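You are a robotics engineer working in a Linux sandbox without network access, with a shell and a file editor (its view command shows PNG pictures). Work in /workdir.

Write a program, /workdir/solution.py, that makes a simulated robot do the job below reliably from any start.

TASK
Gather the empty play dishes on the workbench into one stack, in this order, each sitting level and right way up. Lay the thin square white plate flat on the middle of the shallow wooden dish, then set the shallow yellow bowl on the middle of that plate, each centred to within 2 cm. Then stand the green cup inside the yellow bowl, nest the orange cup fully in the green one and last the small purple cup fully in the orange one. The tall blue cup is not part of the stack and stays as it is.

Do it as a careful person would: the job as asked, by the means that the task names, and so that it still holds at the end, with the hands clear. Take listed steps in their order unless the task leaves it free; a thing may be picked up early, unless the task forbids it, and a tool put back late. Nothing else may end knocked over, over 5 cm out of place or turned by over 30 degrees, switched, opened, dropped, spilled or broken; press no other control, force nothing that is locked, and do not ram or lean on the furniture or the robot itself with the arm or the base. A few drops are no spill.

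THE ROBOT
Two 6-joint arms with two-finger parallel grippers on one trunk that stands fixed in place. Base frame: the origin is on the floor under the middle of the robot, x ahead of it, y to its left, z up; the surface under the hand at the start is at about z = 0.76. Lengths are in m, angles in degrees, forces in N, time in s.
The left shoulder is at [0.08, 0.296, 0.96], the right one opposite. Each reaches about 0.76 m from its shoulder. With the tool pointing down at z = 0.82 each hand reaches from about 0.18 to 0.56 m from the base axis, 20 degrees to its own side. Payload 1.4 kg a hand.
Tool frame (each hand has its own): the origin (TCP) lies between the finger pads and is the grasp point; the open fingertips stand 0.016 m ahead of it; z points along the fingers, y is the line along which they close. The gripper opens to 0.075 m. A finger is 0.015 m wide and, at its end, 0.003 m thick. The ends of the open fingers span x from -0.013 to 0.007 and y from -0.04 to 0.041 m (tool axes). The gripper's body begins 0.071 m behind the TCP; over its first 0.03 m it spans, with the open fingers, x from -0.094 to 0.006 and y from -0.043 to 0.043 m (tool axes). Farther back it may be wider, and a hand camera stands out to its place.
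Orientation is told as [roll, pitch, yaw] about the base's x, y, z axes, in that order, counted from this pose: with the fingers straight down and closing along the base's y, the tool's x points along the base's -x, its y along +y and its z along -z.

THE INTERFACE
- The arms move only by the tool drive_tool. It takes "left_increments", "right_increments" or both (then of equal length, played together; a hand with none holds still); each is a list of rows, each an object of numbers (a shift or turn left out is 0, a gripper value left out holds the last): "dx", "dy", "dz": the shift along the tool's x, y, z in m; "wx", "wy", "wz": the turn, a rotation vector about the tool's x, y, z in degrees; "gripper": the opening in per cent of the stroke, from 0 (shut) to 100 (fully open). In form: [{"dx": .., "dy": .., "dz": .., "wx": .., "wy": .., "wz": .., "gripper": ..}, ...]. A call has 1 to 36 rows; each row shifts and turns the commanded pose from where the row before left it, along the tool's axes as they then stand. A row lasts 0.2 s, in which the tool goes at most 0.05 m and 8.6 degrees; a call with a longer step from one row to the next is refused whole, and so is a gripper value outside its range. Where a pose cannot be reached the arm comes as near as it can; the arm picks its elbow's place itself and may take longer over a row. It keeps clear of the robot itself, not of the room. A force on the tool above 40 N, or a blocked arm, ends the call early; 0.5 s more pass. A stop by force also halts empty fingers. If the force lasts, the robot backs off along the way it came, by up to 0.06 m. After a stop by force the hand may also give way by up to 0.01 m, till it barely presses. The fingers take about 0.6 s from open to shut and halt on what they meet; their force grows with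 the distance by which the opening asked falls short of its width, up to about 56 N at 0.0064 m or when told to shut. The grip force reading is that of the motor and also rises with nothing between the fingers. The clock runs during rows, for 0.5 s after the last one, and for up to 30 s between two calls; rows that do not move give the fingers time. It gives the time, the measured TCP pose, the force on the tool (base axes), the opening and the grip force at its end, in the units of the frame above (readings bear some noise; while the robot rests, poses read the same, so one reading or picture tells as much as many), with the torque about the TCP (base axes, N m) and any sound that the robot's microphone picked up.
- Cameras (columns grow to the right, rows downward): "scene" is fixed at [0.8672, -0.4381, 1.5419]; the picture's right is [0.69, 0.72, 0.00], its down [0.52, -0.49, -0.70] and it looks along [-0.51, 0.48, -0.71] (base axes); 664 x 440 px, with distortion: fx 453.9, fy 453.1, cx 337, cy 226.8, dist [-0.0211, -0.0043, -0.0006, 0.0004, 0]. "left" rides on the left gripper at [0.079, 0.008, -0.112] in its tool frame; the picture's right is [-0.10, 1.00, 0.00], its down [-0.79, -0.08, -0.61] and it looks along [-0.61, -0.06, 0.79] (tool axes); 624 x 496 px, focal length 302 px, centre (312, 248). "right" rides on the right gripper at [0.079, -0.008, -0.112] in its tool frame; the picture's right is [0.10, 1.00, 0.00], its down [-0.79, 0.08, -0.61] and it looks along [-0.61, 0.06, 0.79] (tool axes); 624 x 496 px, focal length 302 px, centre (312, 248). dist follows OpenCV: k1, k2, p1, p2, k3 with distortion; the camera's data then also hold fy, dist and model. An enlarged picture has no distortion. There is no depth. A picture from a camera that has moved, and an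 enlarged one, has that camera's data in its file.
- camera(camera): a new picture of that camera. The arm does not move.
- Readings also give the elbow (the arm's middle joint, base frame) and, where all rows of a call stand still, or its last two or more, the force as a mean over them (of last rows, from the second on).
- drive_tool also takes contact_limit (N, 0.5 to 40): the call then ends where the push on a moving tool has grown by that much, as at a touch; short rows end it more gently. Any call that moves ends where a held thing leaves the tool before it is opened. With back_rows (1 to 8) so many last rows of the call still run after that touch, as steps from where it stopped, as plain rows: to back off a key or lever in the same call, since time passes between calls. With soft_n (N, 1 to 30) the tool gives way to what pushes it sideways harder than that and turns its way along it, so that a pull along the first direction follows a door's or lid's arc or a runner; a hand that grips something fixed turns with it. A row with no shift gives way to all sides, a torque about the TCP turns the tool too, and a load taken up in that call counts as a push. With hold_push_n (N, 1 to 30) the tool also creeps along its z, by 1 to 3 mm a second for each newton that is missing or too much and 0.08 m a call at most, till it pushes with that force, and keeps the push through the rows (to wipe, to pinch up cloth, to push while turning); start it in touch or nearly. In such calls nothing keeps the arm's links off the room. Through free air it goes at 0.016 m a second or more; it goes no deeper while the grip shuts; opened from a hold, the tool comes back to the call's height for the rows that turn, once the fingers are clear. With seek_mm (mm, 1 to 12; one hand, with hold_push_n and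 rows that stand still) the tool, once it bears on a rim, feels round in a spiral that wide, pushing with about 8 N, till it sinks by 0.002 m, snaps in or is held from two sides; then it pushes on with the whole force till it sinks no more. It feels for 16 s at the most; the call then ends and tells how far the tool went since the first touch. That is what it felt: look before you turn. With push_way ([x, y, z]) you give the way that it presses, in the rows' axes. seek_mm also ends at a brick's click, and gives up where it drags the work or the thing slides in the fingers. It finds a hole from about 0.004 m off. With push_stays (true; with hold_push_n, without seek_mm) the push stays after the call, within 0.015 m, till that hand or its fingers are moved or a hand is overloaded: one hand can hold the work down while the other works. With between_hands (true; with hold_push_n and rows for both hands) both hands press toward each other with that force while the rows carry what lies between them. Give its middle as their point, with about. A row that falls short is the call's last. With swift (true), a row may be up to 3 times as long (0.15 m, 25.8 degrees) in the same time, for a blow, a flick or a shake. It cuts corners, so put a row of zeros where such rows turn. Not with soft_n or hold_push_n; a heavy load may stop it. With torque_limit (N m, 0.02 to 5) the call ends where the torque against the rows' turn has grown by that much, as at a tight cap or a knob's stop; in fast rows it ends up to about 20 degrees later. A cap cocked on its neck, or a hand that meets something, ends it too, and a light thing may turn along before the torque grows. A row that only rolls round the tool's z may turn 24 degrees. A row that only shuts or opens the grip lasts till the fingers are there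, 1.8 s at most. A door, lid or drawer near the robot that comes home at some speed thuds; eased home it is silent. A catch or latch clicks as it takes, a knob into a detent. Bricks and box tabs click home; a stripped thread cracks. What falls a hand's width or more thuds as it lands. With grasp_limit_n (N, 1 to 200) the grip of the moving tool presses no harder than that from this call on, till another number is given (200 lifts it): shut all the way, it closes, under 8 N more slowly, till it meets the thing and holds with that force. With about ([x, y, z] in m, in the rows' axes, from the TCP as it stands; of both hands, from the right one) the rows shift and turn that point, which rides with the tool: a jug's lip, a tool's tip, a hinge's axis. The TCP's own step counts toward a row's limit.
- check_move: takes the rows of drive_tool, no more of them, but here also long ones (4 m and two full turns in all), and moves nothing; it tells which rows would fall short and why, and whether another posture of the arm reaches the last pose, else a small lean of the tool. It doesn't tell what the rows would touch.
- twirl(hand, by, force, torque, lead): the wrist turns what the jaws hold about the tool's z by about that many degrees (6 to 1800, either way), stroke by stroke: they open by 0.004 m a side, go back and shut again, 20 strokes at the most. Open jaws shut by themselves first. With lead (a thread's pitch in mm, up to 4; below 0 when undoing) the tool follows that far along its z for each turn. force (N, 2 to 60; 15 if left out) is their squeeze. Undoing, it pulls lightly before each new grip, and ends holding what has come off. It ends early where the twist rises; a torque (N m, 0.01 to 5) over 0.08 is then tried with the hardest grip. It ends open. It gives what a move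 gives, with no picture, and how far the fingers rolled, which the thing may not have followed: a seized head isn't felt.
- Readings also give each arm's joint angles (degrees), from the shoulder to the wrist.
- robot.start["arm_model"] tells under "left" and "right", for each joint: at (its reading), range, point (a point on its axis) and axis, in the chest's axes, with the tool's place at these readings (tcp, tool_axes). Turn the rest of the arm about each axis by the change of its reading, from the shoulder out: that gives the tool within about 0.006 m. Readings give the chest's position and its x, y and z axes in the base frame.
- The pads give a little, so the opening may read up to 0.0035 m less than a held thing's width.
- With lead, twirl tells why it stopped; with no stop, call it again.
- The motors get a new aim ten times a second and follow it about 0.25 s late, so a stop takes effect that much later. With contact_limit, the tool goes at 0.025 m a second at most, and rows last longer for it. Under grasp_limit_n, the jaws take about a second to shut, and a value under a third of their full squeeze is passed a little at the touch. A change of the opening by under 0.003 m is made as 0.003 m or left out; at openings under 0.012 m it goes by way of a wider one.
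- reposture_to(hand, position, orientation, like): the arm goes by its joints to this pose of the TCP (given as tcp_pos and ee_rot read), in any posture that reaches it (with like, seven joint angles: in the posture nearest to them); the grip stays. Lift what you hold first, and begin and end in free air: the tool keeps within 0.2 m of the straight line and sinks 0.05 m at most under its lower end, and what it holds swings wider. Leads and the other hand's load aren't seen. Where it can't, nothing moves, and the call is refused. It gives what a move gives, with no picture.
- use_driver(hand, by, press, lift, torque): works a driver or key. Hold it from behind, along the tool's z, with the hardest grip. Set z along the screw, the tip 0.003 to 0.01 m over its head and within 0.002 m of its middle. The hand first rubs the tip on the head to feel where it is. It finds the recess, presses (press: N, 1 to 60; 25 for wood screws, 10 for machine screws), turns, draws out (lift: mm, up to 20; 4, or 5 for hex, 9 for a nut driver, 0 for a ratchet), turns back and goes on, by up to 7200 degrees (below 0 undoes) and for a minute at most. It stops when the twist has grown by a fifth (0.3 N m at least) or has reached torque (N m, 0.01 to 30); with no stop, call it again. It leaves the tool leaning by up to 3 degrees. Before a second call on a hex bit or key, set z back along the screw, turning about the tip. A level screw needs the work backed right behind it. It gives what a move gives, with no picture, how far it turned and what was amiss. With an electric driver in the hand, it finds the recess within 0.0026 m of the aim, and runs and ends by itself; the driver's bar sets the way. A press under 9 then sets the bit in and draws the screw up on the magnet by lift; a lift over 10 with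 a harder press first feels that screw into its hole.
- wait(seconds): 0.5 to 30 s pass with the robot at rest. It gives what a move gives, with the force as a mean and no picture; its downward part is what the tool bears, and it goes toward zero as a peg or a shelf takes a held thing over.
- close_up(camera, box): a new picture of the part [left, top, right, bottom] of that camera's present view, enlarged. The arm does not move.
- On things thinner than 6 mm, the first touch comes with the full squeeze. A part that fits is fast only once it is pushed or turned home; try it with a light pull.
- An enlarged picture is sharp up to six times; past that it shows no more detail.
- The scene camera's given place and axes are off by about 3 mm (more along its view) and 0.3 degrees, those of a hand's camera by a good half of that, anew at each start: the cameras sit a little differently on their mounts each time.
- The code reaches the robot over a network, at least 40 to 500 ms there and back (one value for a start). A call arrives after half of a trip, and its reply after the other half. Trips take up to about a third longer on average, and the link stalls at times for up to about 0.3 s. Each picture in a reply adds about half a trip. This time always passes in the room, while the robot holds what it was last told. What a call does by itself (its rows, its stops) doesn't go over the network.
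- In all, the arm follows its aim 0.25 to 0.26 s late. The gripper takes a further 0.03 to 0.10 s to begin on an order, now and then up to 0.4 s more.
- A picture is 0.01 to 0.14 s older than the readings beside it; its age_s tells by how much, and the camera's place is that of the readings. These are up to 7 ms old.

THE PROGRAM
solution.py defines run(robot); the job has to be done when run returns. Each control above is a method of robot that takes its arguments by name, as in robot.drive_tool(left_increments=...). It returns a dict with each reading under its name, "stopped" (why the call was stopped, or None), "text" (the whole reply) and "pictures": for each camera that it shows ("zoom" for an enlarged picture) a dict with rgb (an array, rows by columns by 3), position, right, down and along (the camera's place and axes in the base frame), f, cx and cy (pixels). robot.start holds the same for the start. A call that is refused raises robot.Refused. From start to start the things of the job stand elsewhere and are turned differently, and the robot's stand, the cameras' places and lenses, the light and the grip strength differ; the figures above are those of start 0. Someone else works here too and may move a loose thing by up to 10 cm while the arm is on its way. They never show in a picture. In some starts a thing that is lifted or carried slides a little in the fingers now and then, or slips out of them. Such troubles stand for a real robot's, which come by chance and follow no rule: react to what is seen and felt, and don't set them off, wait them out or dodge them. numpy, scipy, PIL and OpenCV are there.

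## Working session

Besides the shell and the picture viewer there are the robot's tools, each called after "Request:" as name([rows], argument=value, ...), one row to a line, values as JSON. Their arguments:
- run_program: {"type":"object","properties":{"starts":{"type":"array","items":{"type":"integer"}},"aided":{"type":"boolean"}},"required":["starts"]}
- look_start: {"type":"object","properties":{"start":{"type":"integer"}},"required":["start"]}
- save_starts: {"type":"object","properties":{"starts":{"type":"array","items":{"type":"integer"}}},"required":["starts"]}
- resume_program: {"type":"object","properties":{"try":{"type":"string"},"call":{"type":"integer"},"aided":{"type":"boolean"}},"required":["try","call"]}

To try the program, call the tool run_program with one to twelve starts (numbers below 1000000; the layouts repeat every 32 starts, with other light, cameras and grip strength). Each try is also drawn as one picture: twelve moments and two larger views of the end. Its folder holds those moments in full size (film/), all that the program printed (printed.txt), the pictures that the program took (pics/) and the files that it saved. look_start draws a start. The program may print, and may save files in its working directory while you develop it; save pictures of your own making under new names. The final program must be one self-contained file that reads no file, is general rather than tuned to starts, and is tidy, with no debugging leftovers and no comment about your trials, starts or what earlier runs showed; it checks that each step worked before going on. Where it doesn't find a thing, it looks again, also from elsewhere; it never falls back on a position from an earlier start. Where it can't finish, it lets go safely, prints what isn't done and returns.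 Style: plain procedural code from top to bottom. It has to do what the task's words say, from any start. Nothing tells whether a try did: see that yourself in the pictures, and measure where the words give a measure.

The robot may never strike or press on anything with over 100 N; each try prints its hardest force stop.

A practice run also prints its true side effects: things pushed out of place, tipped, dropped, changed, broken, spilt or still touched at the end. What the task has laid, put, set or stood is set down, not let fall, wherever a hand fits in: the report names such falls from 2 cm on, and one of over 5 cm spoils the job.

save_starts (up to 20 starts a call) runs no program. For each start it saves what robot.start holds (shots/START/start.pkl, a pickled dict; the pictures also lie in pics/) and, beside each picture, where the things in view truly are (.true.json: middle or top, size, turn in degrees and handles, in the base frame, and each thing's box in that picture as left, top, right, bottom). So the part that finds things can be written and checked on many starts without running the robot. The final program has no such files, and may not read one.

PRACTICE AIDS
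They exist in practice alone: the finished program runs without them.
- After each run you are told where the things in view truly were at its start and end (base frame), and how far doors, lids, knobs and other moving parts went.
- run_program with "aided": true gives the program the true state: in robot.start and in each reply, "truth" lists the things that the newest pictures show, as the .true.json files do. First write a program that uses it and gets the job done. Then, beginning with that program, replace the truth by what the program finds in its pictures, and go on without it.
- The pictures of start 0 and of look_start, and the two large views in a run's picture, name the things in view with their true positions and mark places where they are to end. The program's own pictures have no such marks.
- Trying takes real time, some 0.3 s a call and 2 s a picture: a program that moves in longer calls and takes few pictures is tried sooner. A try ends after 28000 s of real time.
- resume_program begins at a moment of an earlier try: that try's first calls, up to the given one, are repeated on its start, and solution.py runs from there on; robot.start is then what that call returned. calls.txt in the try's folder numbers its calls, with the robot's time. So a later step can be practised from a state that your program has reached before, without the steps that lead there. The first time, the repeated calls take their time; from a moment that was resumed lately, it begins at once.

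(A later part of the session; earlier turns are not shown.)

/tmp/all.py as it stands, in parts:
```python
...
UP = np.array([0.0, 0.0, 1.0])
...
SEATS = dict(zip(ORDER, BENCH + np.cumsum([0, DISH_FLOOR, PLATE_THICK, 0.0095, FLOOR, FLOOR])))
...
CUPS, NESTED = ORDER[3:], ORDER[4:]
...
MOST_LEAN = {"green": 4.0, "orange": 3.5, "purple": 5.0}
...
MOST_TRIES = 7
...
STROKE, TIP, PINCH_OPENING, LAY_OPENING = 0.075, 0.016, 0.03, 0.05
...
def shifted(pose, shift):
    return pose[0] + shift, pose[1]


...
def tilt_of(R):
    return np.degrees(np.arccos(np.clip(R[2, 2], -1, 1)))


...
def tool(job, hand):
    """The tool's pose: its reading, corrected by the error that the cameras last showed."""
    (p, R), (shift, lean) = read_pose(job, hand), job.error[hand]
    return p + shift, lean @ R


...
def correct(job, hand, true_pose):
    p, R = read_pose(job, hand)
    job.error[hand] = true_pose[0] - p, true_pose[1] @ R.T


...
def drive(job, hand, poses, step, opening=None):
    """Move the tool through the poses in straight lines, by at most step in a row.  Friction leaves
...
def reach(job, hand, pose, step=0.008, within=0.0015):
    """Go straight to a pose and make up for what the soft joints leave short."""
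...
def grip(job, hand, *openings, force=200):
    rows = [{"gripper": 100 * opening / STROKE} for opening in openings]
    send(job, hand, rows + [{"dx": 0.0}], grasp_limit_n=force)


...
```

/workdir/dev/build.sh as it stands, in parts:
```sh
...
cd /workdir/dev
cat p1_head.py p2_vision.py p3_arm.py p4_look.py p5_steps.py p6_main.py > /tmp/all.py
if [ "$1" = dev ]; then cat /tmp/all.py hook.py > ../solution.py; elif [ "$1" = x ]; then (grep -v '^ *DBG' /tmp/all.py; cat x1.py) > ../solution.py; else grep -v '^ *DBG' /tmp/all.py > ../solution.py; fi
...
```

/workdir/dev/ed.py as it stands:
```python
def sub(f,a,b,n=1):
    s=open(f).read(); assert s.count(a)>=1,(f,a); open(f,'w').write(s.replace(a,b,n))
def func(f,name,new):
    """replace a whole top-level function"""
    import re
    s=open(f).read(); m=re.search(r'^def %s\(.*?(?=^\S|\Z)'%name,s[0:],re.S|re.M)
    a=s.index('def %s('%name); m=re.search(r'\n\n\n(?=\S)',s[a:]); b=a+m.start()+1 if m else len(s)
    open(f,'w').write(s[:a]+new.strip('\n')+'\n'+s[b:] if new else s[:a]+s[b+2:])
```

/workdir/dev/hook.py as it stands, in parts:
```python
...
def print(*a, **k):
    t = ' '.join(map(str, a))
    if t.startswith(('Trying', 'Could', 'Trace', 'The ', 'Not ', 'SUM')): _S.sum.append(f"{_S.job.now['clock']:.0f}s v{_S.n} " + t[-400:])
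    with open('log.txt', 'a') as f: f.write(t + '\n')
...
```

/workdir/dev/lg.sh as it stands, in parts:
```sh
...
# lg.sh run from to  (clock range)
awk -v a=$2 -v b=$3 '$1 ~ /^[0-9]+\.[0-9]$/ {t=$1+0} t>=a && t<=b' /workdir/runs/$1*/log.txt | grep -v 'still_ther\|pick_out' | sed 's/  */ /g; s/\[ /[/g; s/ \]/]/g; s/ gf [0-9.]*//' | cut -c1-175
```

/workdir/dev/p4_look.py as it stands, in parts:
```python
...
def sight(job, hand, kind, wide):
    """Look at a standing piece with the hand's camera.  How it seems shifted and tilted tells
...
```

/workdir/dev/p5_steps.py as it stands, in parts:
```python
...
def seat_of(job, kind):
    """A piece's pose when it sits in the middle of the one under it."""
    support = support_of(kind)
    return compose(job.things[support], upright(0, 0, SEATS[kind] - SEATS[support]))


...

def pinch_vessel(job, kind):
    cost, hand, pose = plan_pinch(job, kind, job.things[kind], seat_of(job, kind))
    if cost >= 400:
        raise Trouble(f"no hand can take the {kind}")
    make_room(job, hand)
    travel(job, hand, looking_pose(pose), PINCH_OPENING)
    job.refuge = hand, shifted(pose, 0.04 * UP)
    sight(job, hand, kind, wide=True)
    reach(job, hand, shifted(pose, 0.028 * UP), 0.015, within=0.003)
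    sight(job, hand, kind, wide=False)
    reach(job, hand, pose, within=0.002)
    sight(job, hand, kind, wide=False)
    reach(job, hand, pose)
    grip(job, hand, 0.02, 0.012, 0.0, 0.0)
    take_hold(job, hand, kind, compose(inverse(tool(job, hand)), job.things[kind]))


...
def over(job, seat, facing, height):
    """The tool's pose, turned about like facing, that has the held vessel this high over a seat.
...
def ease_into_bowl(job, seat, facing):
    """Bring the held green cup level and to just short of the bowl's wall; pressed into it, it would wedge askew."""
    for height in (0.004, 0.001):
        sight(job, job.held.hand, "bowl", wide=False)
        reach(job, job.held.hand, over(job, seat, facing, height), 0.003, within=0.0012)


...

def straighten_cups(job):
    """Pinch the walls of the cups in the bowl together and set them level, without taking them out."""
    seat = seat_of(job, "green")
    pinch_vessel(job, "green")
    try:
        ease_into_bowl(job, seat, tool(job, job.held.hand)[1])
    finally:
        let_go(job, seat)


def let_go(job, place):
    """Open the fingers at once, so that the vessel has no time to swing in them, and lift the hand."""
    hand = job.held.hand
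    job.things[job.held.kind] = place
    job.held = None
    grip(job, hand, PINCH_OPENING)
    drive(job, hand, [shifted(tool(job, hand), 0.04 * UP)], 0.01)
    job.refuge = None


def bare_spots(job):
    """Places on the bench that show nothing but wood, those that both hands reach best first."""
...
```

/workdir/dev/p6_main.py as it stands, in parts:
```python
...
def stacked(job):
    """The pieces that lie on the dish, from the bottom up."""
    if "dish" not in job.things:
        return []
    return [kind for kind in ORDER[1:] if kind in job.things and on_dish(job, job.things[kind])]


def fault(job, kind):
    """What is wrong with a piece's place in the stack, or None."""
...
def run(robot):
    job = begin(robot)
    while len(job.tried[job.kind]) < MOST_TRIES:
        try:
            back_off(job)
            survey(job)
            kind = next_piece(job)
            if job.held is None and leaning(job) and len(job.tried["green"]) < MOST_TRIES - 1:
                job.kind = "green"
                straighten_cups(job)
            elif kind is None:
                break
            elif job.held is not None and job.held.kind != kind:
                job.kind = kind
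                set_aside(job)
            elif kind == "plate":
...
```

View /tmp/a.png

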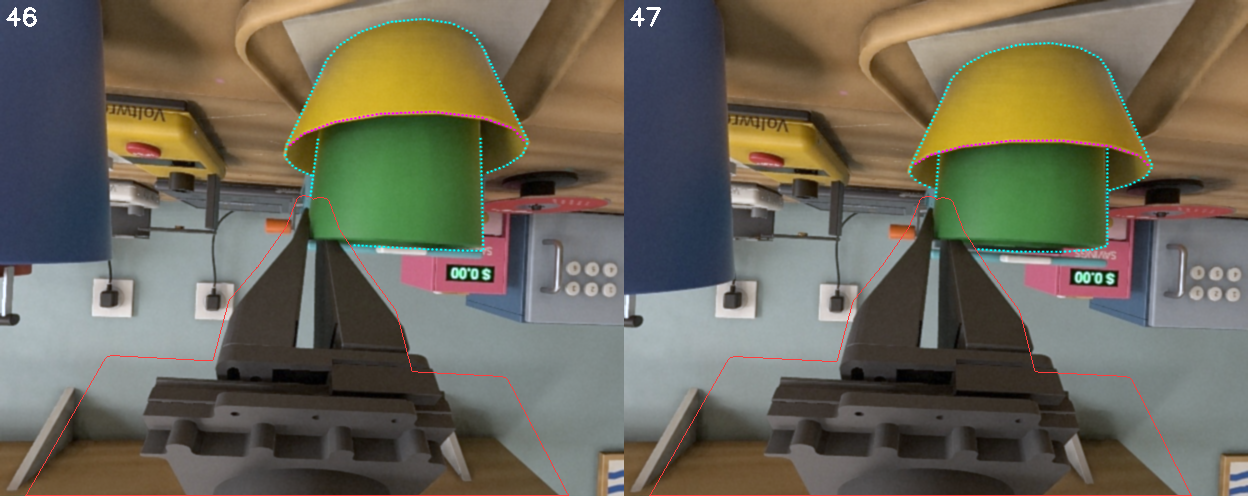

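```bash
cd /workdir/dev; sed -n 394,570p ../runs/044_start221/log.txt | grep -v 'still_ther\|pick_out\|measure\|park' | sed 's/  */ /g; s/\[ /[/g; s/ \]/]/g; s/ gf [0-9.]*//' | cut -c1-175 | awk '{k=$1 $2 $3; if (k!=p || $1 !~ /^v/ || $2=="check_hold") print; p=k}'
```

```text
SEAT pl 6/8mm 0.0/0d | bo 17/18mm 0.0/0d | gr 1/1mm 4.2/4d | or 1/2mm 4.2/4d z0
 376.6 pinch_vessel:travel r rows 36 at [583.7 -141.6 916.5] miss [9.7 -103.8 33.9] F [-5.6 -1.9 -0.8] open 30.0 q [14 33 86 15 10 -6] 
 378.9 pinch_vessel:travel r rows 9 at [569.4 -35.3 882.5] miss [-4.6 2.5 -0.1] F [-0.4 -0.1 2.2] open 30.0 q [24 39 88 3 12 -8] 
 v067 sight green a 0.55 s 0.67 dp [-2.3 1.4 2.2] dr [-1. -1.8 0.9] | true [643. -37. 807.] tilt 4 err [-0.2 10.8 2.9]
 error right [-0.1 3.9 0.] [1.8 -1.7 -0.4]
 381.8 pinch_vessel:reach r rows 6 at [622.2 -2.2 864.5] miss [0.4 -0.4 -1.] F [-6.3 -2.8 1.4] open 30.0 q [26 54 64 12 8 -8] 
 v068 sight green a 0.96 s 0.45 dp [2.3 0.2 -2.] dr [1.5 -0.5 -4.] | true [643. -37. 807.] tilt 4 err [4.9 8.2 -1.5]
 error right [-1.2 6.2 1.7] [0.2 -0.9 -0.2]
 383.7 pinch_vessel:reach r rows 5 at [621. -0. 838.2] miss [-0.8 1.7 0.7] F [-2.8 -1.1 2.1] open 30.0 q [26 56 68 4 10 -7] 
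 384.6 pinch_vessel:reach r rows 2 at [621. -1. 836.4] miss [-0.8 0.7 -1.1] F [-4.2 -1.1 1.4] open 30.0 q [26 56 68 4 9 -7] 
 v069 sight green a 0.91 s 0.47 dp [2.9 -3.3 0.4] dr [-1.7 -1.8 -0.6] | true [642. -37. 807.] tilt 2 err [6. 6.5 1.1]
 error right [-2.2 7.6 2.9] [1.9 1. -0.2]
 386.1 pinch_vessel:reach r rows 3 at [620.7 -3.7 832.3] miss [-1.1 -1.9 -5.2] F [6.9 2.4 -1.1] open 30.0 q [26 56 71 2 8 -8] 
 387.1 pinch_vessel:reach r rows 2 at [622.5 -1.6 836.7] miss [0.7 0.2 -0.8] F [-0.6 0.5 -1.9] open 30.0 q [26 56 70 2 8 -9] 
 393.6 pinch_vessel:grip r rows 5 at [623.1 -1.2 839.5] miss [1.3 0.6 2.] F [3.3 1.9 -2.1] open 8.2 q [26 56 70 2 8 -9] 
 v070 check_hold green a 0.97 s 0.29 dp [-1.3 2.3 0.8] dr [-1.9 3.3 15.4] | true [645. -35. 807.] tilt 1 err [1.9 10.6 1.3]
 v070 sight bowl a 0.93 s 0.81 dp [0.5 4.9 1.1] dr [2. 0.7 6.] | true [645. -35. 788.] tilt 0 err [1.4 12.1 1.6]
 error right [-3.7 5.2 0.7] [-0. 0.1 -0.2]
 396.1 ease_into_bowl:reach r rows 7 at [617.9 -4.3 835.5] miss [-1. -1. -4.4] F [5.8 2.6 -2.4] open 8.2 q [26 53 77 -7 6 -10] 
 397.2 ease_into_bowl:reach r rows 3 at [617.9 -2.5 838.7] miss [-1. 0.8 -1.2] F [5.8 3.6 -1.5] open 8.2 q [26 53 78 -8 8 -10] 
 398.2 ease_into_bowl:reach r rows 2 at [618.1 -4. 838.7] miss [-0.8 -0.7 -1.2] F [-0.2 0.8 -2.6] open 8.2 q [26 53 78 -7 7 -10] 
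 399.2 ease_into_bowl:reach r rows 2 at [618.3 -2. 840.6] miss [-0.6 1.3 0.7] F [-0.6 -0.7 -2.3] open 8.2 q [26 53 78 -8 7 -9] 
 400.2 ease_into_bowl:reach r rows 2 at [620. -3.4 841.2] miss [1.1 -0.1 1.3] F [-2.6 -1.7 0.5] open 8.2 q [26 53 78 -8 7 -10] 
 v071 check_hold green a 0.87 s 0.40 dp [1.9 -0.5 -1.1] dr [-2.6 -0.6 13.2] | true [645. -33. 814.] tilt 5 err [3.3 6.6 -2.2]
 v071 check_hold green a 0.92 s 0.42 dp [-0. 0.2 -0.2] dr [-0. -0.1 -0.] | true [645. -33. 814.] tilt 5 err [1.7 6. -1.2]
 v071 sight bowl a 0.94 s 0.77 dp [-0.3 0. -0.6] dr [-0.3 0.1 1.4] | true [644. -33. 789.] tilt 0 err [1.4 6. -1.1]
 error right [-3.7 4.8 1.3] [0.2 -0. -0.2]
 402.0 ease_into_bowl:reach r rows 3 at [619.5 -3.7 841.1] miss [0.6 -0.2 4.1] F [-3.8 -2.8 0.3] open 8.2 q [26 53 77 -7 7 -10] 
 403.2 ease_into_bowl:reach r rows 3 at [618.7 -3.3 836.5] miss [-0.2 0.2 -0.5] F [-4.4 -1.8 0.8] open 8.2 q [26 53 77 -7 7 -10] 
 404.8 straighten_cups:let_go r rows 2 at [618.3 -3.5 836.2] miss [-0.6 0. -0.8] F [-1.1 -2.2 1.4] open 30.2 q [26 53 77 -7 7 -10] 
 406.6 straighten_cups:let_go r rows 6 at [619.7 -2.1 875.7] miss [1.4 1.4 -0.5] F [-0.2 -0.7 -2.1] open 30.2 q [26 50 75 -1 7 -9] 
SEAT pl 6/8mm 0.0/0d | bo 21/22mm 0.0/0d | gr 1/2mm 4.3/5d | or 1/2mm 4.3/5d z0
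 428.0 pinch_vessel:travel r rows 36 at [585.2 -156.5 922.7] miss [13.1 -105.4 47.3] F [-6.5 -3. -1.4] open 30.2 q [21 34 86 16 -28 27] 
 430.4 pinch_vessel:travel r rows 9 at [569.2 -49. 874.8] miss [-2.9 2.1 -0.6] F [1.3 -0.1 2.3] open 30.2 q [33 41 88 3 -33 33] 
 v074 sight green a 0.64 s 0.53 dp [-6.7 -3. -3.8] dr [1.1 2.6 16.2] | true [643. -34. 806.] tilt 5 err [-1.2 5.8 -2.2]
 error right [-1.4 11.5 1.9] [-1.6 -2.7 -0.3]
 433.2 pinch_vessel:reach r rows 6 at [633. -61.6 859.6] miss [-0.7 -1.1 -2.1] F [-6.4 -3.8 1.3] open 30.2 q [27 52 70 10 -27 30] 
 v075 sight green a 0.87 s 0.37 dp [1.2 -2.4 -2.2] dr [0.4 0.2 -0.3] | true [643. -34. 806.] tilt 5 err [5.2 7.3 -0.6]
 error right [-2.9 14.4 4.2] [-1.9 -3. -0.4]
 435.1 pinch_vessel:reach r rows 5 at [633.4 -60.3 834.8] miss [-0.3 0.2 1.1] F [-0.1 0.3 1.6] open 30.2 q [26 55 71 6 -26 30] 
 v076 sight green a 0.90 s 0.29 dp [-0.6 0.8 -0.4] dr [-1.5 0.1 15.5] | true [643. -34. 806.] tilt 5 err [3.4 10.9 1.1]
 error right [-2.5 13.1 4.3] [-1.5 -3.1 -0.3]
 436.4 pinch_vessel:reach r rows 2 at [633.5 -60.5 832.1] miss [-0.2 0.1 -1.6] F [-5.6 -3.2 0.8] open 30.2 q [26 56 70 7 -27 30] 
 437.5 pinch_vessel:reach r rows 2 at [633.5 -61. 831.8] miss [-0.2 -0.4 -1.9] F [4.5 2.6 -2.2] open 30.2 q [26 56 71 6 -27 30] 
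 438.4 pinch_vessel:reach r rows 2 at [633.6 -60.8 833.4] miss [-0.1 -0.2 -0.3] F [-1.1 -1.1 -3.1] open 30.2 q [26 56 70 7 -27 30] 
 444.8 pinch_vessel:grip r rows 5 at [635.3 -59.9 836.8] miss [1.6 0.7 3.1] F [1.7 1.3 -1.8] open 7.2 q [26 55 70 7 -27 30] 
 v077 check_hold green a 0.69 s 0.25 dp [2.5 -0.4 0.] dr [1.7 -0.4 -1.] | true [649. -37. 806.] tilt 5 err [0.1 11.6 1.6]
 v077 check_hold green a 0.17 s 0.39 dp [-0.5 -0.8 0.] dr [0.3 -0.2 6.7] | true [649. -37. 806.] tilt 5 err [-6.3 12.8 2.5]
 v077 check_hold green a 0.38 s 0.29 dp [1.6 -0.3 -2.9] dr [-0.2 1.7 6.2] | true [649. -37. 806.] tilt 5 err [4.1 11.2 -1.6]
 v077 check_hold green a 0.16 s 0.39 dp [1.2 -1. -0.] dr [1.1 1.4 1.1] | true [649. -37. 806.] tilt 5 err [-7.3 12.8 3.7]
 v077 check_hold green a 0.26 s 0.37 dp [2. 0. -1.] dr [-0.1 0.4 5.2] | true [649. -37. 806.] tilt 5 err [7.5 10.4 0.4]
 v077 check_hold green a 0.15 s 0.38 dp [1.5 -1.2 -0.4] dr [1.1 1.6 0.6] | true [649. -37. 806.] tilt 5 err [-11.1 13.3 5.6]
 v077 check_hold green a 0.30 s 0.30 dp [2.2 -1.1 -0.1] dr [-0.7 -0.1 1.] | true [649. -37. 806.] tilt 5 err [12.1 9.1 2.1]
 v077 sight bowl a 0.92 s 0.79 dp [7.4 -2.2 1.6] dr [-2.3 -2.5 -5.5] | true [650. -36. 788.] tilt 0 err [4.6 10.7 2.]
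 error right [-7.1 12.6 2.1] [0.8 -0.8 -0.4]
 448.4 ease_into_bowl:reach r rows 7 at [634.3 -59.5 840.] miss [-2.5 -2.3 -3.1] F [-6.7 -3.2 0.4] open 7.2 q [27 59 60 17 -29 28] 
 449.6 ease_into_bowl:reach r rows 3 at [636.7 -57.8 842.9] miss [-0.1 -0.6 -0.2] F [-6.1 -3.8 -0.3] open 7.2 q [27 59 58 18 -29 28] 
 v078 check_hold green a 0.80 s 0.31 dp [-0.6 -0.4 -0.7] dr [-1.2 2. 0.4] | true [654. -38. 812.] tilt 3 err [-5.8 13.6 -1.6]
 v078 check_hold green a 0.67 s 0.46 dp [3.2 -2.1 -1.6] dr [0.8 -4.2 21.7] | true [654. -38. 812.] tilt 3 err [-8.7 12.9 -1.3]
 v078 check_hold green a 0.50 s 0.43 dp [-1.8 2.1 -2.9] dr [1.3 5.1 9.5] | true [654. -38. 812.] tilt 3 err [-1.8 13.6 -3.8]
 v078 check_hold green a 0.23 s 0.46 dp [1. -1.5 -0.1] dr [3.5 0.3 16.7] | true [654. -38. 812.] tilt 3 err [-11.8 14.2 1.1]
 v078 check_hold green a 0.37 s 0.52 dp [-2.8 1.3 -0.] dr [0.9 0.4 -0.9] | true [654. -38. 812.] tilt 3 err [-1.5 12.8 -0.9]
 v078 check_hold green a 0.16 s 0.71 dp [0.1 -1.1 -0.1] dr [-0.8 0.4 2.5] | true [654. -38. 812.] tilt 3 err [-16.9 15.5 3.6]
 v078 check_hold green a 0.32 s 0.24 dp [2.5 -0.5 -4.6] dr [-3.7 2.2 4.8] | true [654. -38. 812.] tilt 3 err [8.9 10.9 -4.3]
 v078 check_hold green a 0.49 s 0.37 dp [0. -0.1 -0.3] dr [-0. 0.1 0.] | true [654. -38. 812.] tilt 3 err [-6.2 13.3 -1.2]
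 v078 sight bowl a 0.89 s 0.80 dp [1.8 -1.4 -0.3] dr [0.1 0. -2.5] | true [653. -39. 788.] tilt 0 err [-3.1 13.6 0.2]
 error right [-9. 14.1 2.5] [0.8 -0.8 -0.4]
 452.8 ease_into_bowl:reach r rows 5 at [635.7 -56.9 837.2] miss [0.5 1.2 -2.5] F [6.6 3.2 -2.] open 7.2 q [27 58 64 11 -29 28] 
 453.9 ease_into_bowl:reach r rows 2 at [633.6 -57.7 838.3] miss [-1.6 0.4 -1.4] F [6.3 3.5 -2.5] open 7.2 q [27 58 65 11 -29 28] 
 454.9 ease_into_bowl:reach r rows 2 at [633.8 -59.6 838.3] miss [-1.4 -1.5 -1.4] F [-5. -2.1 -0.2] open 7.2 q [27 58 65 11 -29 28] 
 455.9 ease_into_bowl:reach r rows 2 at [637.7 -57.1 843.2] miss [2.5 1. 3.5] F [-5.8 -2.9 -0.3] open 7.2 q [27 58 64 11 -28 28] 
 457.1 ease_into_bowl:reach r rows 3 at [634.1 -59.2 838.8] miss [-1.1 -1.1 -0.9] F [-3.6 -2.5 -0.2] open 7.2 q [27 58 65 11 -29 28] 
 458.6 straighten_cups:let_go r rows 2 at [634. -58.9 839.] miss [-1.2 -0.8 -0.7] F [0.3 -0.6 0.] open 30.4 q [27 58 64 11 -29 28] 
 460.5 straighten_cups:let_go r rows 6 at [636.5 -57.8 881.2] miss [2.5 1.1 2.2] F [0.3 -0.2 -2.6] open 30.4 q [27 55 61 17 -29 28] 
SEAT pl 5/6mm 0.0/0d | bo 28/29mm 0.0/0d | gr 1/2mm 5.2/5d | or 1/1mm 5.2/5d z-0
 481.5 pinch_vessel:travel r rows 36 at [603.6 -166.1 925.] miss [4.6 -86.9 47.2] F [-3.8 -0.7 -0.5] open 30.4 q [14 34 87 9 -7 6] 
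 483.7 pinch_vessel:travel r rows 8 at [596.1 -78.4 878.5] miss [-2.9 0.8 0.7] F [1. 0. 1.4] open 30.4 q [23 39 91 -6 -8 7] 
 v081 sight green a 0.54 s 0.52 dp [-1.5 5.8 1.2] dr [0.1 -1.8 1.9] | true [654. -38. 807.] tilt 5 err [1.1 15.2 1.7]
 error right [-4.4 5.1 1.3] [2.1 -2.2 -0.2]
 486.5 pinch_vessel:reach r rows 6 at [661.5 -64.6 864.4] miss [1.4 0.5 0.] F [-8.1 -4.1 0.4] open 30.4 q [23 56 64 6 -8 6] 
 v082 sight green a 0.64 s 0.65 dp [-0.8 -3. 0.9] dr [-0.7 -2.4 10.] | true [654. -38. 807.] tilt 5 err [1.4 6.4 1.3]
 error right [0.3 8.6 0.5] [1.7 0.5 -0.4]
 488.4 pinch_vessel:reach r rows 5 at [661.3 -65. 840.5] miss [1.3 0.1 4.1] F [4.5 1.7 -0.5] open 30.4 q [23 55 72 -3 -9 5] 
 489.4 pinch_vessel:reach r rows 2 at [661.3 -64.4 839.2] miss [1.3 0.7 2.8] F [4.1 2.7 1.] open 30.4 q [23 55 72 -4 -9 5] 
 490.5 pinch_vessel:reach r rows 2 at [659.3 -65.1 835.1] miss [-0.7 0. -1.3] F [2.9 1.4 0.] open 30.4 q [23 55 73 -5 -9 5] 
 v083 sight green a 0.90 s 0.28 dp [0.2 1. -1.6] dr [1.4 1. 1.9] | true [654. -38. 807.] tilt 5 err [4.3 9.8 -0.9]
 error right [-1. 9.1 3.] [0.2 -0.5 -0.5]
 491.8 pinch_vessel:reach r rows 2 at [658.7 -62.9 831.6] miss [-1.3 2.3 -4.9] F [-5.8 -1.9 0.9] open 30.4 q [22 57 71 -3 -7 6] 
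 492.7 pinch_vessel:reach r rows 2 at [660.7 -67. 832.1] miss [0.7 -1.8 -4.4] F [4.4 2.7 -0.9] open 30.4 q [22 56 72 -4 -7 6] 
 493.7 pinch_vessel:reach r rows 2 at [660. -65. 837.1] miss [-0. 0.2 0.6] F [5.3 2.8 -1.4] open 30.4 q [22 56 72 -4 -7 6] 
 500.5 pinch_vessel:grip r rows 5 at [658.9 -65.1 837.2] miss [-1.1 0.1 0.7] F [3.1 1.6 -1.1] open 7.6 q [22 56 72 -4 -7 6] 
 v084 check_hold green a 0.83 s 0.37 dp [-1.3 1. 1.6] dr [1.4 3.1 0.1] | true [656. -37. 806.] tilt 5 err [1.9 8.8 3.3]
 v084 check_hold green a 0.76 s 0.40 dp [2.4 1.5 -1.7] dr [2.5 -1.8 -3.2] | true [656. -37. 806.] tilt 5 err [-0.3 7.9 0.6]
 v084 check_hold green a 0.78 s 0.36 dp [-5.1 2.2 -0.5] dr [2. 9.1 -3.5] | true [656. -37. 806.] tilt 5 err [4.6 10.7 1.8]
 v084 check_hold green a 0.36 s 0.39 dp [0.9 1.8 -0.5] dr [3.7 1.1 7.8] | true [656. -37. 806.] tilt 5 err [-3.8 7.8 2.7]
 v084 check_hold green a 0.34 s 0.27 dp [-1.4 -1. -4.] dr [-1.3 6.4 -8.5] | true [656. -37. 806.] tilt 5 err [10.3 11. -1.]
 v084 check_hold green a 0.34 s 0.41 dp [1.7 0.1 -6.7] dr [3.7 3.8 12.3] | true [656. -37. 806.] tilt 5 err [-6.2 6.9 -2.2]
 v084 check_hold green a 0.48 s 0.52 dp [-1.7 2.2 0.7] dr [4.1 -2.7 6.5] | true [656. -37. 806.] tilt 5 err [10.1 9.4 3.]
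 v084 sight bowl a 0.93 s 0.80 dp [2. 2.1 1.3] dr [-0.4 0.2 -0.] | true [657. -36. 788.] tilt 0 err [4.1 9.3 1.8]
 error right [-3.2 6.5 1.4] [0.6 -0.7 -0.5]
 503.4 ease_into_bowl:reach r rows 4 at [658.8 -67.3 837.5] miss [-2.1 -1.4 -1.6] F [-6.5 -2.3 -0.2] open 7.6 q [22 57 67 3 -6 7] 
 504.6 ease_into_bowl:reach r rows 3 at [660.7 -67. 839.3] miss [-0.2 -1.1 0.2] F [-2.9 -1.6 1.5] open 7.6 q [22 57 67 2 -7 7] 
 v085 check_hold green a 0.86 s 0.32 dp [2.1 -1.5 -2.6] dr [-0.8 -2.3 1.5] | true [659. -36. 809.] tilt 3 err [0.7 4.9 -0.]
 v085 check_hold green a 0.17 s 0.43 dp [0. -0.1 -0.] dr [0. 0. 0.] | true [659. -36. 809.] tilt 3 err [-0.1 5.8 2.6]
 v085 sight bowl a 0.92 s 0.80 dp [2.4 -2.1 -0.8] dr [0.1 -0.2 0.6] | true [659. -36. 788.] tilt 0 err [2.3 4.9 -0.3]
 error right [-5.3 8.8 2.3] [0.5 -0.5 -0.5]
 506.6 ease_into_bowl:reach r rows 4 at [660.8 -64.9 838.5] miss [-0.5 0.3 0.3] F [-8.3 -2.1 1.3] open 7.6 q [21 59 63 6 -5 7] 
 508.2 straighten_cups:let_go r rows 2 at [660.4 -64.5 838.6] miss [-0.9 0.7 0.4] F [-1.4 -0.1 -0.1] open 29.6 q [21 59 63 6 -5 7] 
 510.0 straighten_cups:let_go r rows 6 at [662.9 -64.4 877.1] miss [2.5 0.1 -1.5] F [0.5 0.4 -2.2] open 29.6 q [21 56 59 12 -5 8] 
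SEAT pl 5/6mm 0.0/0d | bo 29/30mm 0.0/0d | gr 2/2mm 7.1/7d | or 1/2mm 7.1/7d z0
```

```bash
cd /workdir; grep -n ' 36[4-9]\.\| 37[0-1]\.' runs/044_start104/calls.txt | cut -c1-220; cat > solution.py <<'E'
import numpy as np, cv2
N = {'bubble trough':'bowl','big nesting cup':'green','middle nesting cup':'orange'}
def run(robot):
    k=[0]
    def look(tag):
        r=robot.camera(camera='left'); k[0]+=1
        cv2.imwrite(f'e{k[0]}.jpg', r['pictures']['left']['rgb'][...,::-1])
        print(tag, [(N[t['name']], np.round(np.array(t['centre'])*1000).astype(int).tolist(), t['tilt']) for t in r['truth'] if t['name'] in N])
    look('held')
    r=robot.drive_tool(left_increments=[{'gripper':40},{'dx':0}],grasp_limit_n=200); look('open')
    for i in range(4):
        r=robot.drive_tool(left_increments=[{'dz':-0.009,'dx':-0.0035},{'dx':0}]); look(f"up {r['left_tcp_pos']}")
E
```

```text
172:172 364.2 s drive_tool
173:173 364.4 s camera
174:174 367.2 s drive_tool
175:175 368.6 s drive_tool
176:176 370.5 s drive_tool
```

Request:
resume_program(try="044_start104", call=174, aided=true)

```text
start 104: the program ran to its end; ended at 375 s after 11 calls; force stops 0; side effects: none; picture: runs/045_start104/film.png
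truly, at the start (base frame, m): art tile middle [0.6, -0.2, 0.862], turned 90.0 degrees; coin dish middle [0.534, 0.059, 0.766], turned 13.0 degrees; bubble trough middle [0.598, 0.389, 0.781], turned -162.0 degrees; big nesting cup middle [0.442, 0.508, 0.79], turned -49.0 degrees; bubble cup top [0.598, 0.389, 0.764], turned -162.0 degrees; middle nesting cup middle [0.452, 0.352, 0.788], turned -173.0 degrees; nest cup top [0.442, 0.508, 0.764], turned -49.0 degrees; small nesting cup middle [0.543, 0.273, 0.786], turned 90.0 degrees; nest cup top [0.452, 0.352, 0.764], turned -173.0 degrees; plastic cup middle [0.6, -0.2, 0.81], turned 90.0 degrees; rechargeable cell middle [0.697, -0.295, 0.791], turned -90.0 degrees; cell tester test button middle [0.71, -0.2, 0.789], slid to -0.0 (shut 0.0, open 0.003); rechargeable cell middle [0.739, -0.295, 0.791], turned -90.0 degrees; circuit board contact flap middle [0.76, -0.402, 0.83], turned to -0.0 degrees (shut 0.0, open 115.0); cell rack middle [0.76, -0.295, 0.769], turned -90.0 degrees; cell tester middle [0.75, -0.2, 0.798], turned -90.0 degrees
truly, at the end (base frame, m): art tile middle [0.539, 0.067, 0.766], turned 95.0 degrees; coin dish middle [0.534, 0.059, 0.766], turned 13.0 degrees; bubble trough middle [0.542, 0.078, 0.789], turned 164.0 degrees; big nesting cup middle [0.544, 0.078, 0.806], turned -54.0 degrees; bubble cup top [0.542, 0.078, 0.772], turned 164.0 degrees; middle nesting cup middle [0.546, 0.079, 0.808], turned -126.0 degrees; nest cup top [0.541, 0.078, 0.78], turned -54.0 degrees; small nesting cup middle [0.543, 0.273, 0.786], turned 90.0 degrees; nest cup top [0.543, 0.079, 0.784], turned -126.0 degrees; disc polisher crank middle [0.76, 0.076, 0.822], turned to 0.0 degrees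 (shut 0.0, open 360.0); disc polisher lid middle [0.756, 0.177, 0.849], turned to -0.0 degrees (shut 0.0, open 100.0); disc polisher middle [0.76, 0.177, 0.801], turned -90.0 degrees; plastic cup middle [0.601, -0.2, 0.81], turned 90.0 degrees; game disc middle [0.74, 0.357, 0.791], turned -90.0 degrees; disc stand middle [0.74, 0.357, 0.778], turned 90.0 degrees; orange bench drawer middle [0.599, 0.31, 0.584], slid to 0.0 (shut 0.0, open 0.4)
truly, parts that move: cell tester test button slides from 0 (shut) to 3 (open) mm: -0 at the start, -0 to -0 on the way, -0 at the end; circuit board contact flap turns from 0 (shut) to 115 (open) degrees: -0 at the start, -0 to -0 on the way, -0 at the end; disc polisher lid turns from 0 (shut) to 100 (open) degrees: -0 at the start, -0 to -0 on the way, -0 at the end; toy safe number button slides from 0 (shut) to 3 (open) mm: -0 at the start, -0 to -0 on the way, -0 at the end; cell tester contact flap turns from 0 (shut) to 115 (open) degrees: -0 at the start, -0 to -0 on the way, -0 at the end; disc polisher crank turns from 0 (shut) to 360 (open) degrees: 0 at the start, 0 to 0 on the way, 0 at the end; orange bench drawer slides from 0 (shut) to 400 (open) mm: 0 at the start, 0 to 0 on the way, 0 at the end
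held [('bowl', [548, 69, 788], 0), ('green', [547, 68, 809], 1), ('orange', [547, 70, 811], 1)]
open [('bowl', [542, 78, 789], 0), ('green', [544, 78, 806], 7), ('orange', [546, 79, 808], 7)]
up [0.541, 0.1086, 0.8302] [('bowl', [542, 78, 789], 0), ('green', [544, 78, 806], 7), ('orange', [546, 79, 808], 7)]
up [0.5394, 0.1093, 0.8331] [('bowl', [542, 78, 789], 0), ('green', [544, 78, 806], 7), ('orange', [546, 79, 808], 7)]
up [0.5388, 0.1089, 0.8428] [('bowl', [542, 78, 789], 0), ('green', [544, 78, 806], 7), ('orange', [546, 79, 808], 7)]
up [0.5387, 0.109, 0.8517] [('bowl', [542, 78, 789], 0), ('green', [544, 78, 806], 7), ('orange', [546, 79, 808], 7)]
```

```bash
cd /workdir/runs/045_start104; ls; python3 -c "
import cv2,numpy as np
a=[cv2.imread(f'e{i}.jpg') for i in (1,2)]
cv2.imwrite('/tmp/a.png',np.hstack(a))"
```

```text
calls.txt
e1.jpg
e2.jpg
e3.jpg
e4.jpg
e5.jpg
e6.jpg
film
film.png
pics
printed.txt
solution.py
```

View /tmp/a.png

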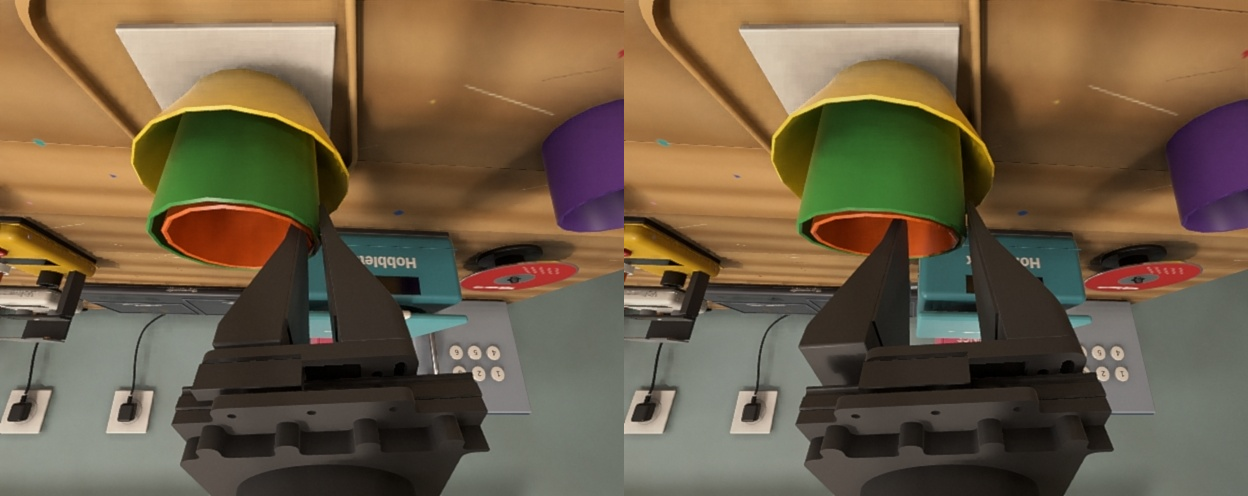

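```bash
cd /workdir; cat > /tmp/exp.py <<'E'
import numpy as np, cv2
N = {'bubble trough':'bowl','big nesting cup':'green','middle nesting cup':'orange'}
def run(robot):
    k=[0]
    def look(tag, r0=None):
        r=robot.camera(camera='left'); k[0]+=1
        cv2.imwrite(f'e{k[0]}.jpg', r['pictures']['left']['rgb'][...,::-1])
        print(tag, r0 and (r0['left_opening'], r0['left_gripper_force'], r0['left_tcp_pos']), [(N[t['name']], np.round(np.array(t['centre'])*1000).astype(int).tolist(), t['tilt']) for t in r['truth'] if t['name'] in N])
    def g(mm, f):
        look(f'{mm} {f}', robot.drive_tool(left_increments=[{'gripper':mm/0.75},{'dx':0}],grasp_limit_n=f))
    look('held')
    STEPS
E
sed 's/STEPS/g(0,12); g(0,2); g(12,2); g(15,2); g(19,2); g(24,2); g(30,2)/' /tmp/exp.py > solution.py
```

```text
(no output)
```

Request:
resume_program(try="044_start104", call=174, aided=true)

```text
start 104: the program ran to its end; ended at 379 s after 15 calls; force stops 0; side effects: none; picture: runs/046_start104/film.png
truly, at the start (base frame, m): art tile middle [0.6, -0.2, 0.862], turned 90.0 degrees; coin dish middle [0.534, 0.059, 0.766], turned 13.0 degrees; bubble trough middle [0.598, 0.389, 0.781], turned -162.0 degrees; big nesting cup middle [0.442, 0.508, 0.79], turned -49.0 degrees; bubble cup top [0.598, 0.389, 0.764], turned -162.0 degrees; middle nesting cup middle [0.452, 0.352, 0.788], turned -173.0 degrees; nest cup top [0.442, 0.508, 0.764], turned -49.0 degrees; small nesting cup middle [0.543, 0.273, 0.786], turned 90.0 degrees; nest cup top [0.452, 0.352, 0.764], turned -173.0 degrees; plastic cup middle [0.6, -0.2, 0.81], turned 90.0 degrees; rechargeable cell middle [0.697, -0.295, 0.791], turned -90.0 degrees; cell tester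 test button middle [0.71, -0.2, 0.789], slid to -0.0 (shut 0.0, open 0.003); rechargeable cell middle [0.739, -0.295, 0.791], turned -90.0 degrees; circuit board contact flap middle [0.76, -0.402, 0.83], turned to -0.0 degrees (shut 0.0, open 115.0); cell rack middle [0.76, -0.295, 0.769], turned -90.0 degrees; cell tester middle [0.75, -0.2, 0.798], turned -90.0 degrees
truly, at the end (base frame, m): art tile middle [0.539, 0.067, 0.766], turned 95.0 degrees; coin dish middle [0.534, 0.059, 0.766], turned 13.0 degrees; bubble trough middle [0.548, 0.069, 0.789], turned 162.0 degrees; big nesting cup middle [0.548, 0.069, 0.807], turned -60.0 degrees; bubble cup top [0.548, 0.069, 0.772], turned 162.0 degrees; middle nesting cup middle [0.548, 0.07, 0.809], turned -131.0 degrees; nest cup top [0.548, 0.069, 0.781], turned -60.0 degrees; small nesting cup middle [0.543, 0.273, 0.786], turned 90.0 degrees; nest cup top [0.548, 0.07, 0.785], turned -131.0 degrees; disc polisher crank middle [0.76, 0.076, 0.822], turned to 0.0 degrees (shut 0.0, open 360.0); disc polisher lid middle [0.756, 0.177, 0.849], turned to -0.0 degrees (shut 0.0, open 100.0); disc polisher middle [0.76, 0.177, 0.801], turned -90.0 degrees; plastic cup middle [0.601, -0.2, 0.81], turned 90.0 degrees; game disc middle [0.74, 0.357, 0.791], turned -90.0 degrees; disc stand middle [0.74, 0.357, 0.778], turned 90.0 degrees; orange bench drawer middle [0.599, 0.31, 0.584], slid to 0.0 (shut 0.0, open 0.4)
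truly, parts that move: cell tester test button slides from 0 (shut) to 3 (open) mm: -0 at the start, -0 to -0 on the way, -0 at the end; circuit board contact flap turns from 0 (shut) to 115 (open) degrees: -0 at the start, -0 to -0 on the way, -0 at the end; disc polisher lid turns from 0 (shut) to 100 (open) degrees: -0 at the start, -0 to -0 on the way, -0 at the end; orange bench drawer slides from 0 (shut) to 400 (open) mm: 0 at the start, 0 to 0 on the way, 0 at the end; disc polisher crank turns from 0 (shut) to 360 (open) degrees: 0 at the start, 0 to 0 on the way, 0 at the end
held None [('bowl', [548, 69, 788], 0), ('green', [547, 68, 809], 1), ('orange', [547, 70, 811], 1)]
0 12 (0.0081, 15.0, [0.5424, 0.1083, 0.8281]) [('bowl', [548, 69, 788], 0), ('green', [547, 68, 809], 0), ('orange', [547, 70, 811], 1)]
0 2 (0.0085, 4.6, [0.5427, 0.1088, 0.8279]) [('bowl', [548, 69, 788], 0), ('green', [547, 68, 808], 0), ('orange', [547, 70, 811], 1)]
12 2 (0.0117, 0.0, [0.5424, 0.1082, 0.8278]) [('bowl', [548, 69, 789], 0), ('green', [548, 69, 807], 0), ('orange', [548, 70, 809], 0)]
15 2 (0.0147, 0.1, [0.5424, 0.1082, 0.8278]) [('bowl', [548, 69, 789], 0), ('green', [548, 69, 807], 0), ('orange', [548, 70, 809], 0)]
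19 2 (0.0187, 0.0, [0.5425, 0.1081, 0.8278]) [('bowl', [548, 69, 789], 0), ('green', [548, 69, 807], 0), ('orange', [548, 70, 809], 0)]
24 2 (0.0237, 0.0, [0.5425, 0.1081, 0.8278]) [('bowl', [548, 69, 789], 0), ('green', [548, 69, 807], 0), ('orange', [548, 70, 809], 0)]
30 2 (0.0297, 0.0, [0.5426, 0.1081, 0.8278]) [('bowl', [548, 69, 789], 0), ('green', [548, 69, 807], 0), ('orange', [548, 70, 809], 0)]
```

```bash
cd /workdir; sed 's/STEPS/g(0,12); g(30,200)/' /tmp/exp.py > solution.py
```

```text
(no output)
```

Request:
resume_program(try="044_start104", call=174, aided=true)

```text
start 104: the program ran to its end; ended at 371 s after 5 calls; force stops 0; side effects: none; picture: runs/047_start104/film.png
truly, at the start (base frame, m): art tile middle [0.6, -0.2, 0.862], turned 90.0 degrees; coin dish middle [0.534, 0.059, 0.766], turned 13.0 degrees; bubble trough middle [0.598, 0.389, 0.781], turned -162.0 degrees; big nesting cup middle [0.442, 0.508, 0.79], turned -49.0 degrees; bubble cup top [0.598, 0.389, 0.764], turned -162.0 degrees; middle nesting cup middle [0.452, 0.352, 0.788], turned -173.0 degrees; nest cup top [0.442, 0.508, 0.764], turned -49.0 degrees; small nesting cup middle [0.543, 0.273, 0.786], turned 90.0 degrees; nest cup top [0.452, 0.352, 0.764], turned -173.0 degrees; plastic cup middle [0.6, -0.2, 0.81], turned 90.0 degrees; rechargeable cell middle [0.697, -0.295, 0.791], turned -90.0 degrees; cell tester test button middle [0.71, -0.2, 0.789], slid to -0.0 (shut 0.0, open 0.003); rechargeable cell middle [0.739, -0.295, 0.791], turned -90.0 degrees; circuit board contact flap middle [0.76, -0.402, 0.83], turned to -0.0 degrees (shut 0.0, open 115.0); cell rack middle [0.76, -0.295, 0.769], turned -90.0 degrees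; cell tester middle [0.75, -0.2, 0.798], turned -90.0 degrees
truly, at the end (base frame, m): art tile middle [0.539, 0.067, 0.766], turned 95.0 degrees; coin dish middle [0.534, 0.059, 0.766], turned 13.0 degrees; bubble trough middle [0.548, 0.069, 0.789], turned 162.0 degrees; big nesting cup middle [0.548, 0.069, 0.807], turned -60.0 degrees; bubble cup top [0.548, 0.069, 0.772], turned 162.0 degrees; middle nesting cup middle [0.547, 0.07, 0.809], turned -131.0 degrees; nest cup top [0.548, 0.069, 0.781], turned -60.0 degrees; small nesting cup middle [0.543, 0.273, 0.786], turned 90.0 degrees; nest cup top [0.548, 0.07, 0.785], turned -131.0 degrees; disc polisher crank middle [0.76, 0.076, 0.822], turned to 0.0 degrees (shut 0.0, open 360.0); disc polisher lid middle [0.756, 0.177, 0.849], turned to -0.0 degrees (shut 0.0, open 100.0); disc polisher middle [0.76, 0.177, 0.801], turned -90.0 degrees; plastic cup middle [0.601, -0.2, 0.81], turned 90.0 degrees; game disc middle [0.74, 0.357, 0.791], turned -90.0 degrees; disc stand middle [0.74, 0.357, 0.778], turned 90.0 degrees; orange bench drawer middle [0.599, 0.31, 0.584], slid to 0.0 (shut 0.0, open 0.4)
truly, parts that move: cell tester test button slides from 0 (shut) to 3 (open) mm: -0 at the start, -0 to -0 on the way, -0 at the end; circuit board contact flap turns from 0 (shut) to 115 (open) degrees: -0 at the start, -0 to -0 on the way, -0 at the end; disc polisher lid turns from 0 (shut) to 100 (open) degrees: -0 at the start, -0 to -0 on the way, -0 at the end; orange bench drawer slides from 0 (shut) to 400 (open) mm: 0 at the start, 0 to 0 on the way, 0 at the end; disc polisher crank turns from 0 (shut) to 360 (open) degrees: 0 at the start, 0 to 0 on the way, 0 at the end
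held None [('bowl', [548, 69, 788], 0), ('green', [547, 68, 809], 1), ('orange', [547, 70, 811], 1)]
0 12 (0.0081, 15.0, [0.5424, 0.1083, 0.8281]) [('bowl', [548, 69, 788], 0), ('green', [547, 68, 809], 0), ('orange', [547, 70, 811], 1)]
30 200 (0.0301, 0.2, [0.5427, 0.1081, 0.828]) [('bowl', [548, 69, 789], 0), ('green', [548, 69, 807], 0), ('orange', [547, 70, 809], 0)]
```

```bash
cd /workdir/dev; cat ed.py; cat > /tmp/e.py <<'E'
exec(open('/workdir/dev/ed.py').read())
func('p5_steps.py','straighten_cups','''def straighten_cups(job):
    """Pinch the walls of the cups in the bowl together and set them level, without taking them out.
    The bowl slides along with them, to the middle of the plate."""
    middle = seat_of(job, "bowl")[0], job.things["bowl"][1]
    seat = shifted(middle, (SEATS["green"] - SEATS["bowl"]) * UP)
    pinch_vessel(job, "green", force=25)
    hand = job.held.hand
    p, facing = tool(job, hand)
    try:
        sight(job, hand, "bowl", wide=False)
        # The pinch moves the bowl, so a shift that shows sideways is no error of the hand.
        correct(job, hand, shifted(tool(job, hand), (p - tool(job, hand)[0]) * [1, 1, 0]))
        reach(job, hand, over(job, seat, facing, 0.004), 0.003, within=0.002)
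        job.things["bowl"] = middle
        ease_into_bowl(job, seat, facing)
    finally:
        let_go(job, seat_of(job, "green"))
''')
func('p5_steps.py','let_go','''def let_go(job, place):
    """Ease the squeeze, or the wall would spring from the fingers.  Then open them at once, so that
    the vessel has no time to swing in them, and lift the hand."""
    hand = job.held.hand
    job.things[job.held.kind] = place
    job.held = None
    grip(job, hand, 0.0, force=12)
    grip(job, hand, PINCH_OPENING)
    drive(job, hand, [shifted(tool(job, hand), 0.04 * UP)], 0.01)
    job.refuge = None
''')
sub('p5_steps.py','def pinch_vessel(job, kind):','def pinch_vessel(job, kind, force=200):')
sub('p5_steps.py','grip(job, hand, 0.02, 0.012, 0.0, 0.0)','grip(job, hand, 0.02, 0.012, 0.0, 0.0, force=force)')
func('p6_main.py','leaning','''def cups_seated(job):
    return "green" in stacked(job) and not any(fault(job, kind) for kind in stacked(job) if kind in CUPS)


def leaning(job):
    return cups_seated(job) and tilt_of(job.things["green"][1]) > MOST_LEAN[stacked(job)[-1]]


def worth_straightening(job):
    """Whether the cups lean in the bowl or have pushed it off the middle.  The last tries are kept for the latter."""
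    left = MOST_TRIES - len(job.tried["green"])
    return job.held is None and cups_seated(job) and (left > 1 and fault(job, "bowl") or left > 3 and leaning(job))
''')
sub('p6_main.py','if job.held is None and leaning(job) and len(job.tried["green"]) < MOST_TRIES - 1:','if worth_straightening(job):')
E
python3 /tmp/e.py && ./build.sh dev; sed -n '/^def cups_seated/,/^def check_stack/p' p6_main.py
```

```text
def sub(f,a,b,n=1):
    s=open(f).read(); assert s.count(a)>=1,(f,a); open(f,'w').write(s.replace(a,b,n))
def func(f,name,new):
    """replace a whole top-level function"""
    import re
    s=open(f).read(); m=re.search(r'^def %s\(.*?(?=^\S|\Z)'%name,s[0:],re.S|re.M)
    a=s.index('def %s('%name); m=re.search(r'\n\n\n(?=\S)',s[a:]); b=a+m.start()+1 if m else len(s)
    open(f,'w').write(s[:a]+new.strip('\n')+'\n'+s[b:] if new else s[:a]+s[b+2:])
1609 ../solution.py
def cups_seated(job):
    return "green" in stacked(job) and not any(fault(job, kind) for kind in stacked(job) if kind in CUPS)


def leaning(job):
    return cups_seated(job) and tilt_of(job.things["green"][1]) > MOST_LEAN[stacked(job)[-1]]


def worth_straightening(job):
    """Whether the cups lean in the bowl or have pushed it off the middle.  The last tries are kept for the latter."""
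    left = MOST_TRIES - len(job.tried["green"])
    return job.held is None and cups_seated(job) and (left > 1 and fault(job, "bowl") or left > 3 and leaning(job))


def check_stack(job):
```

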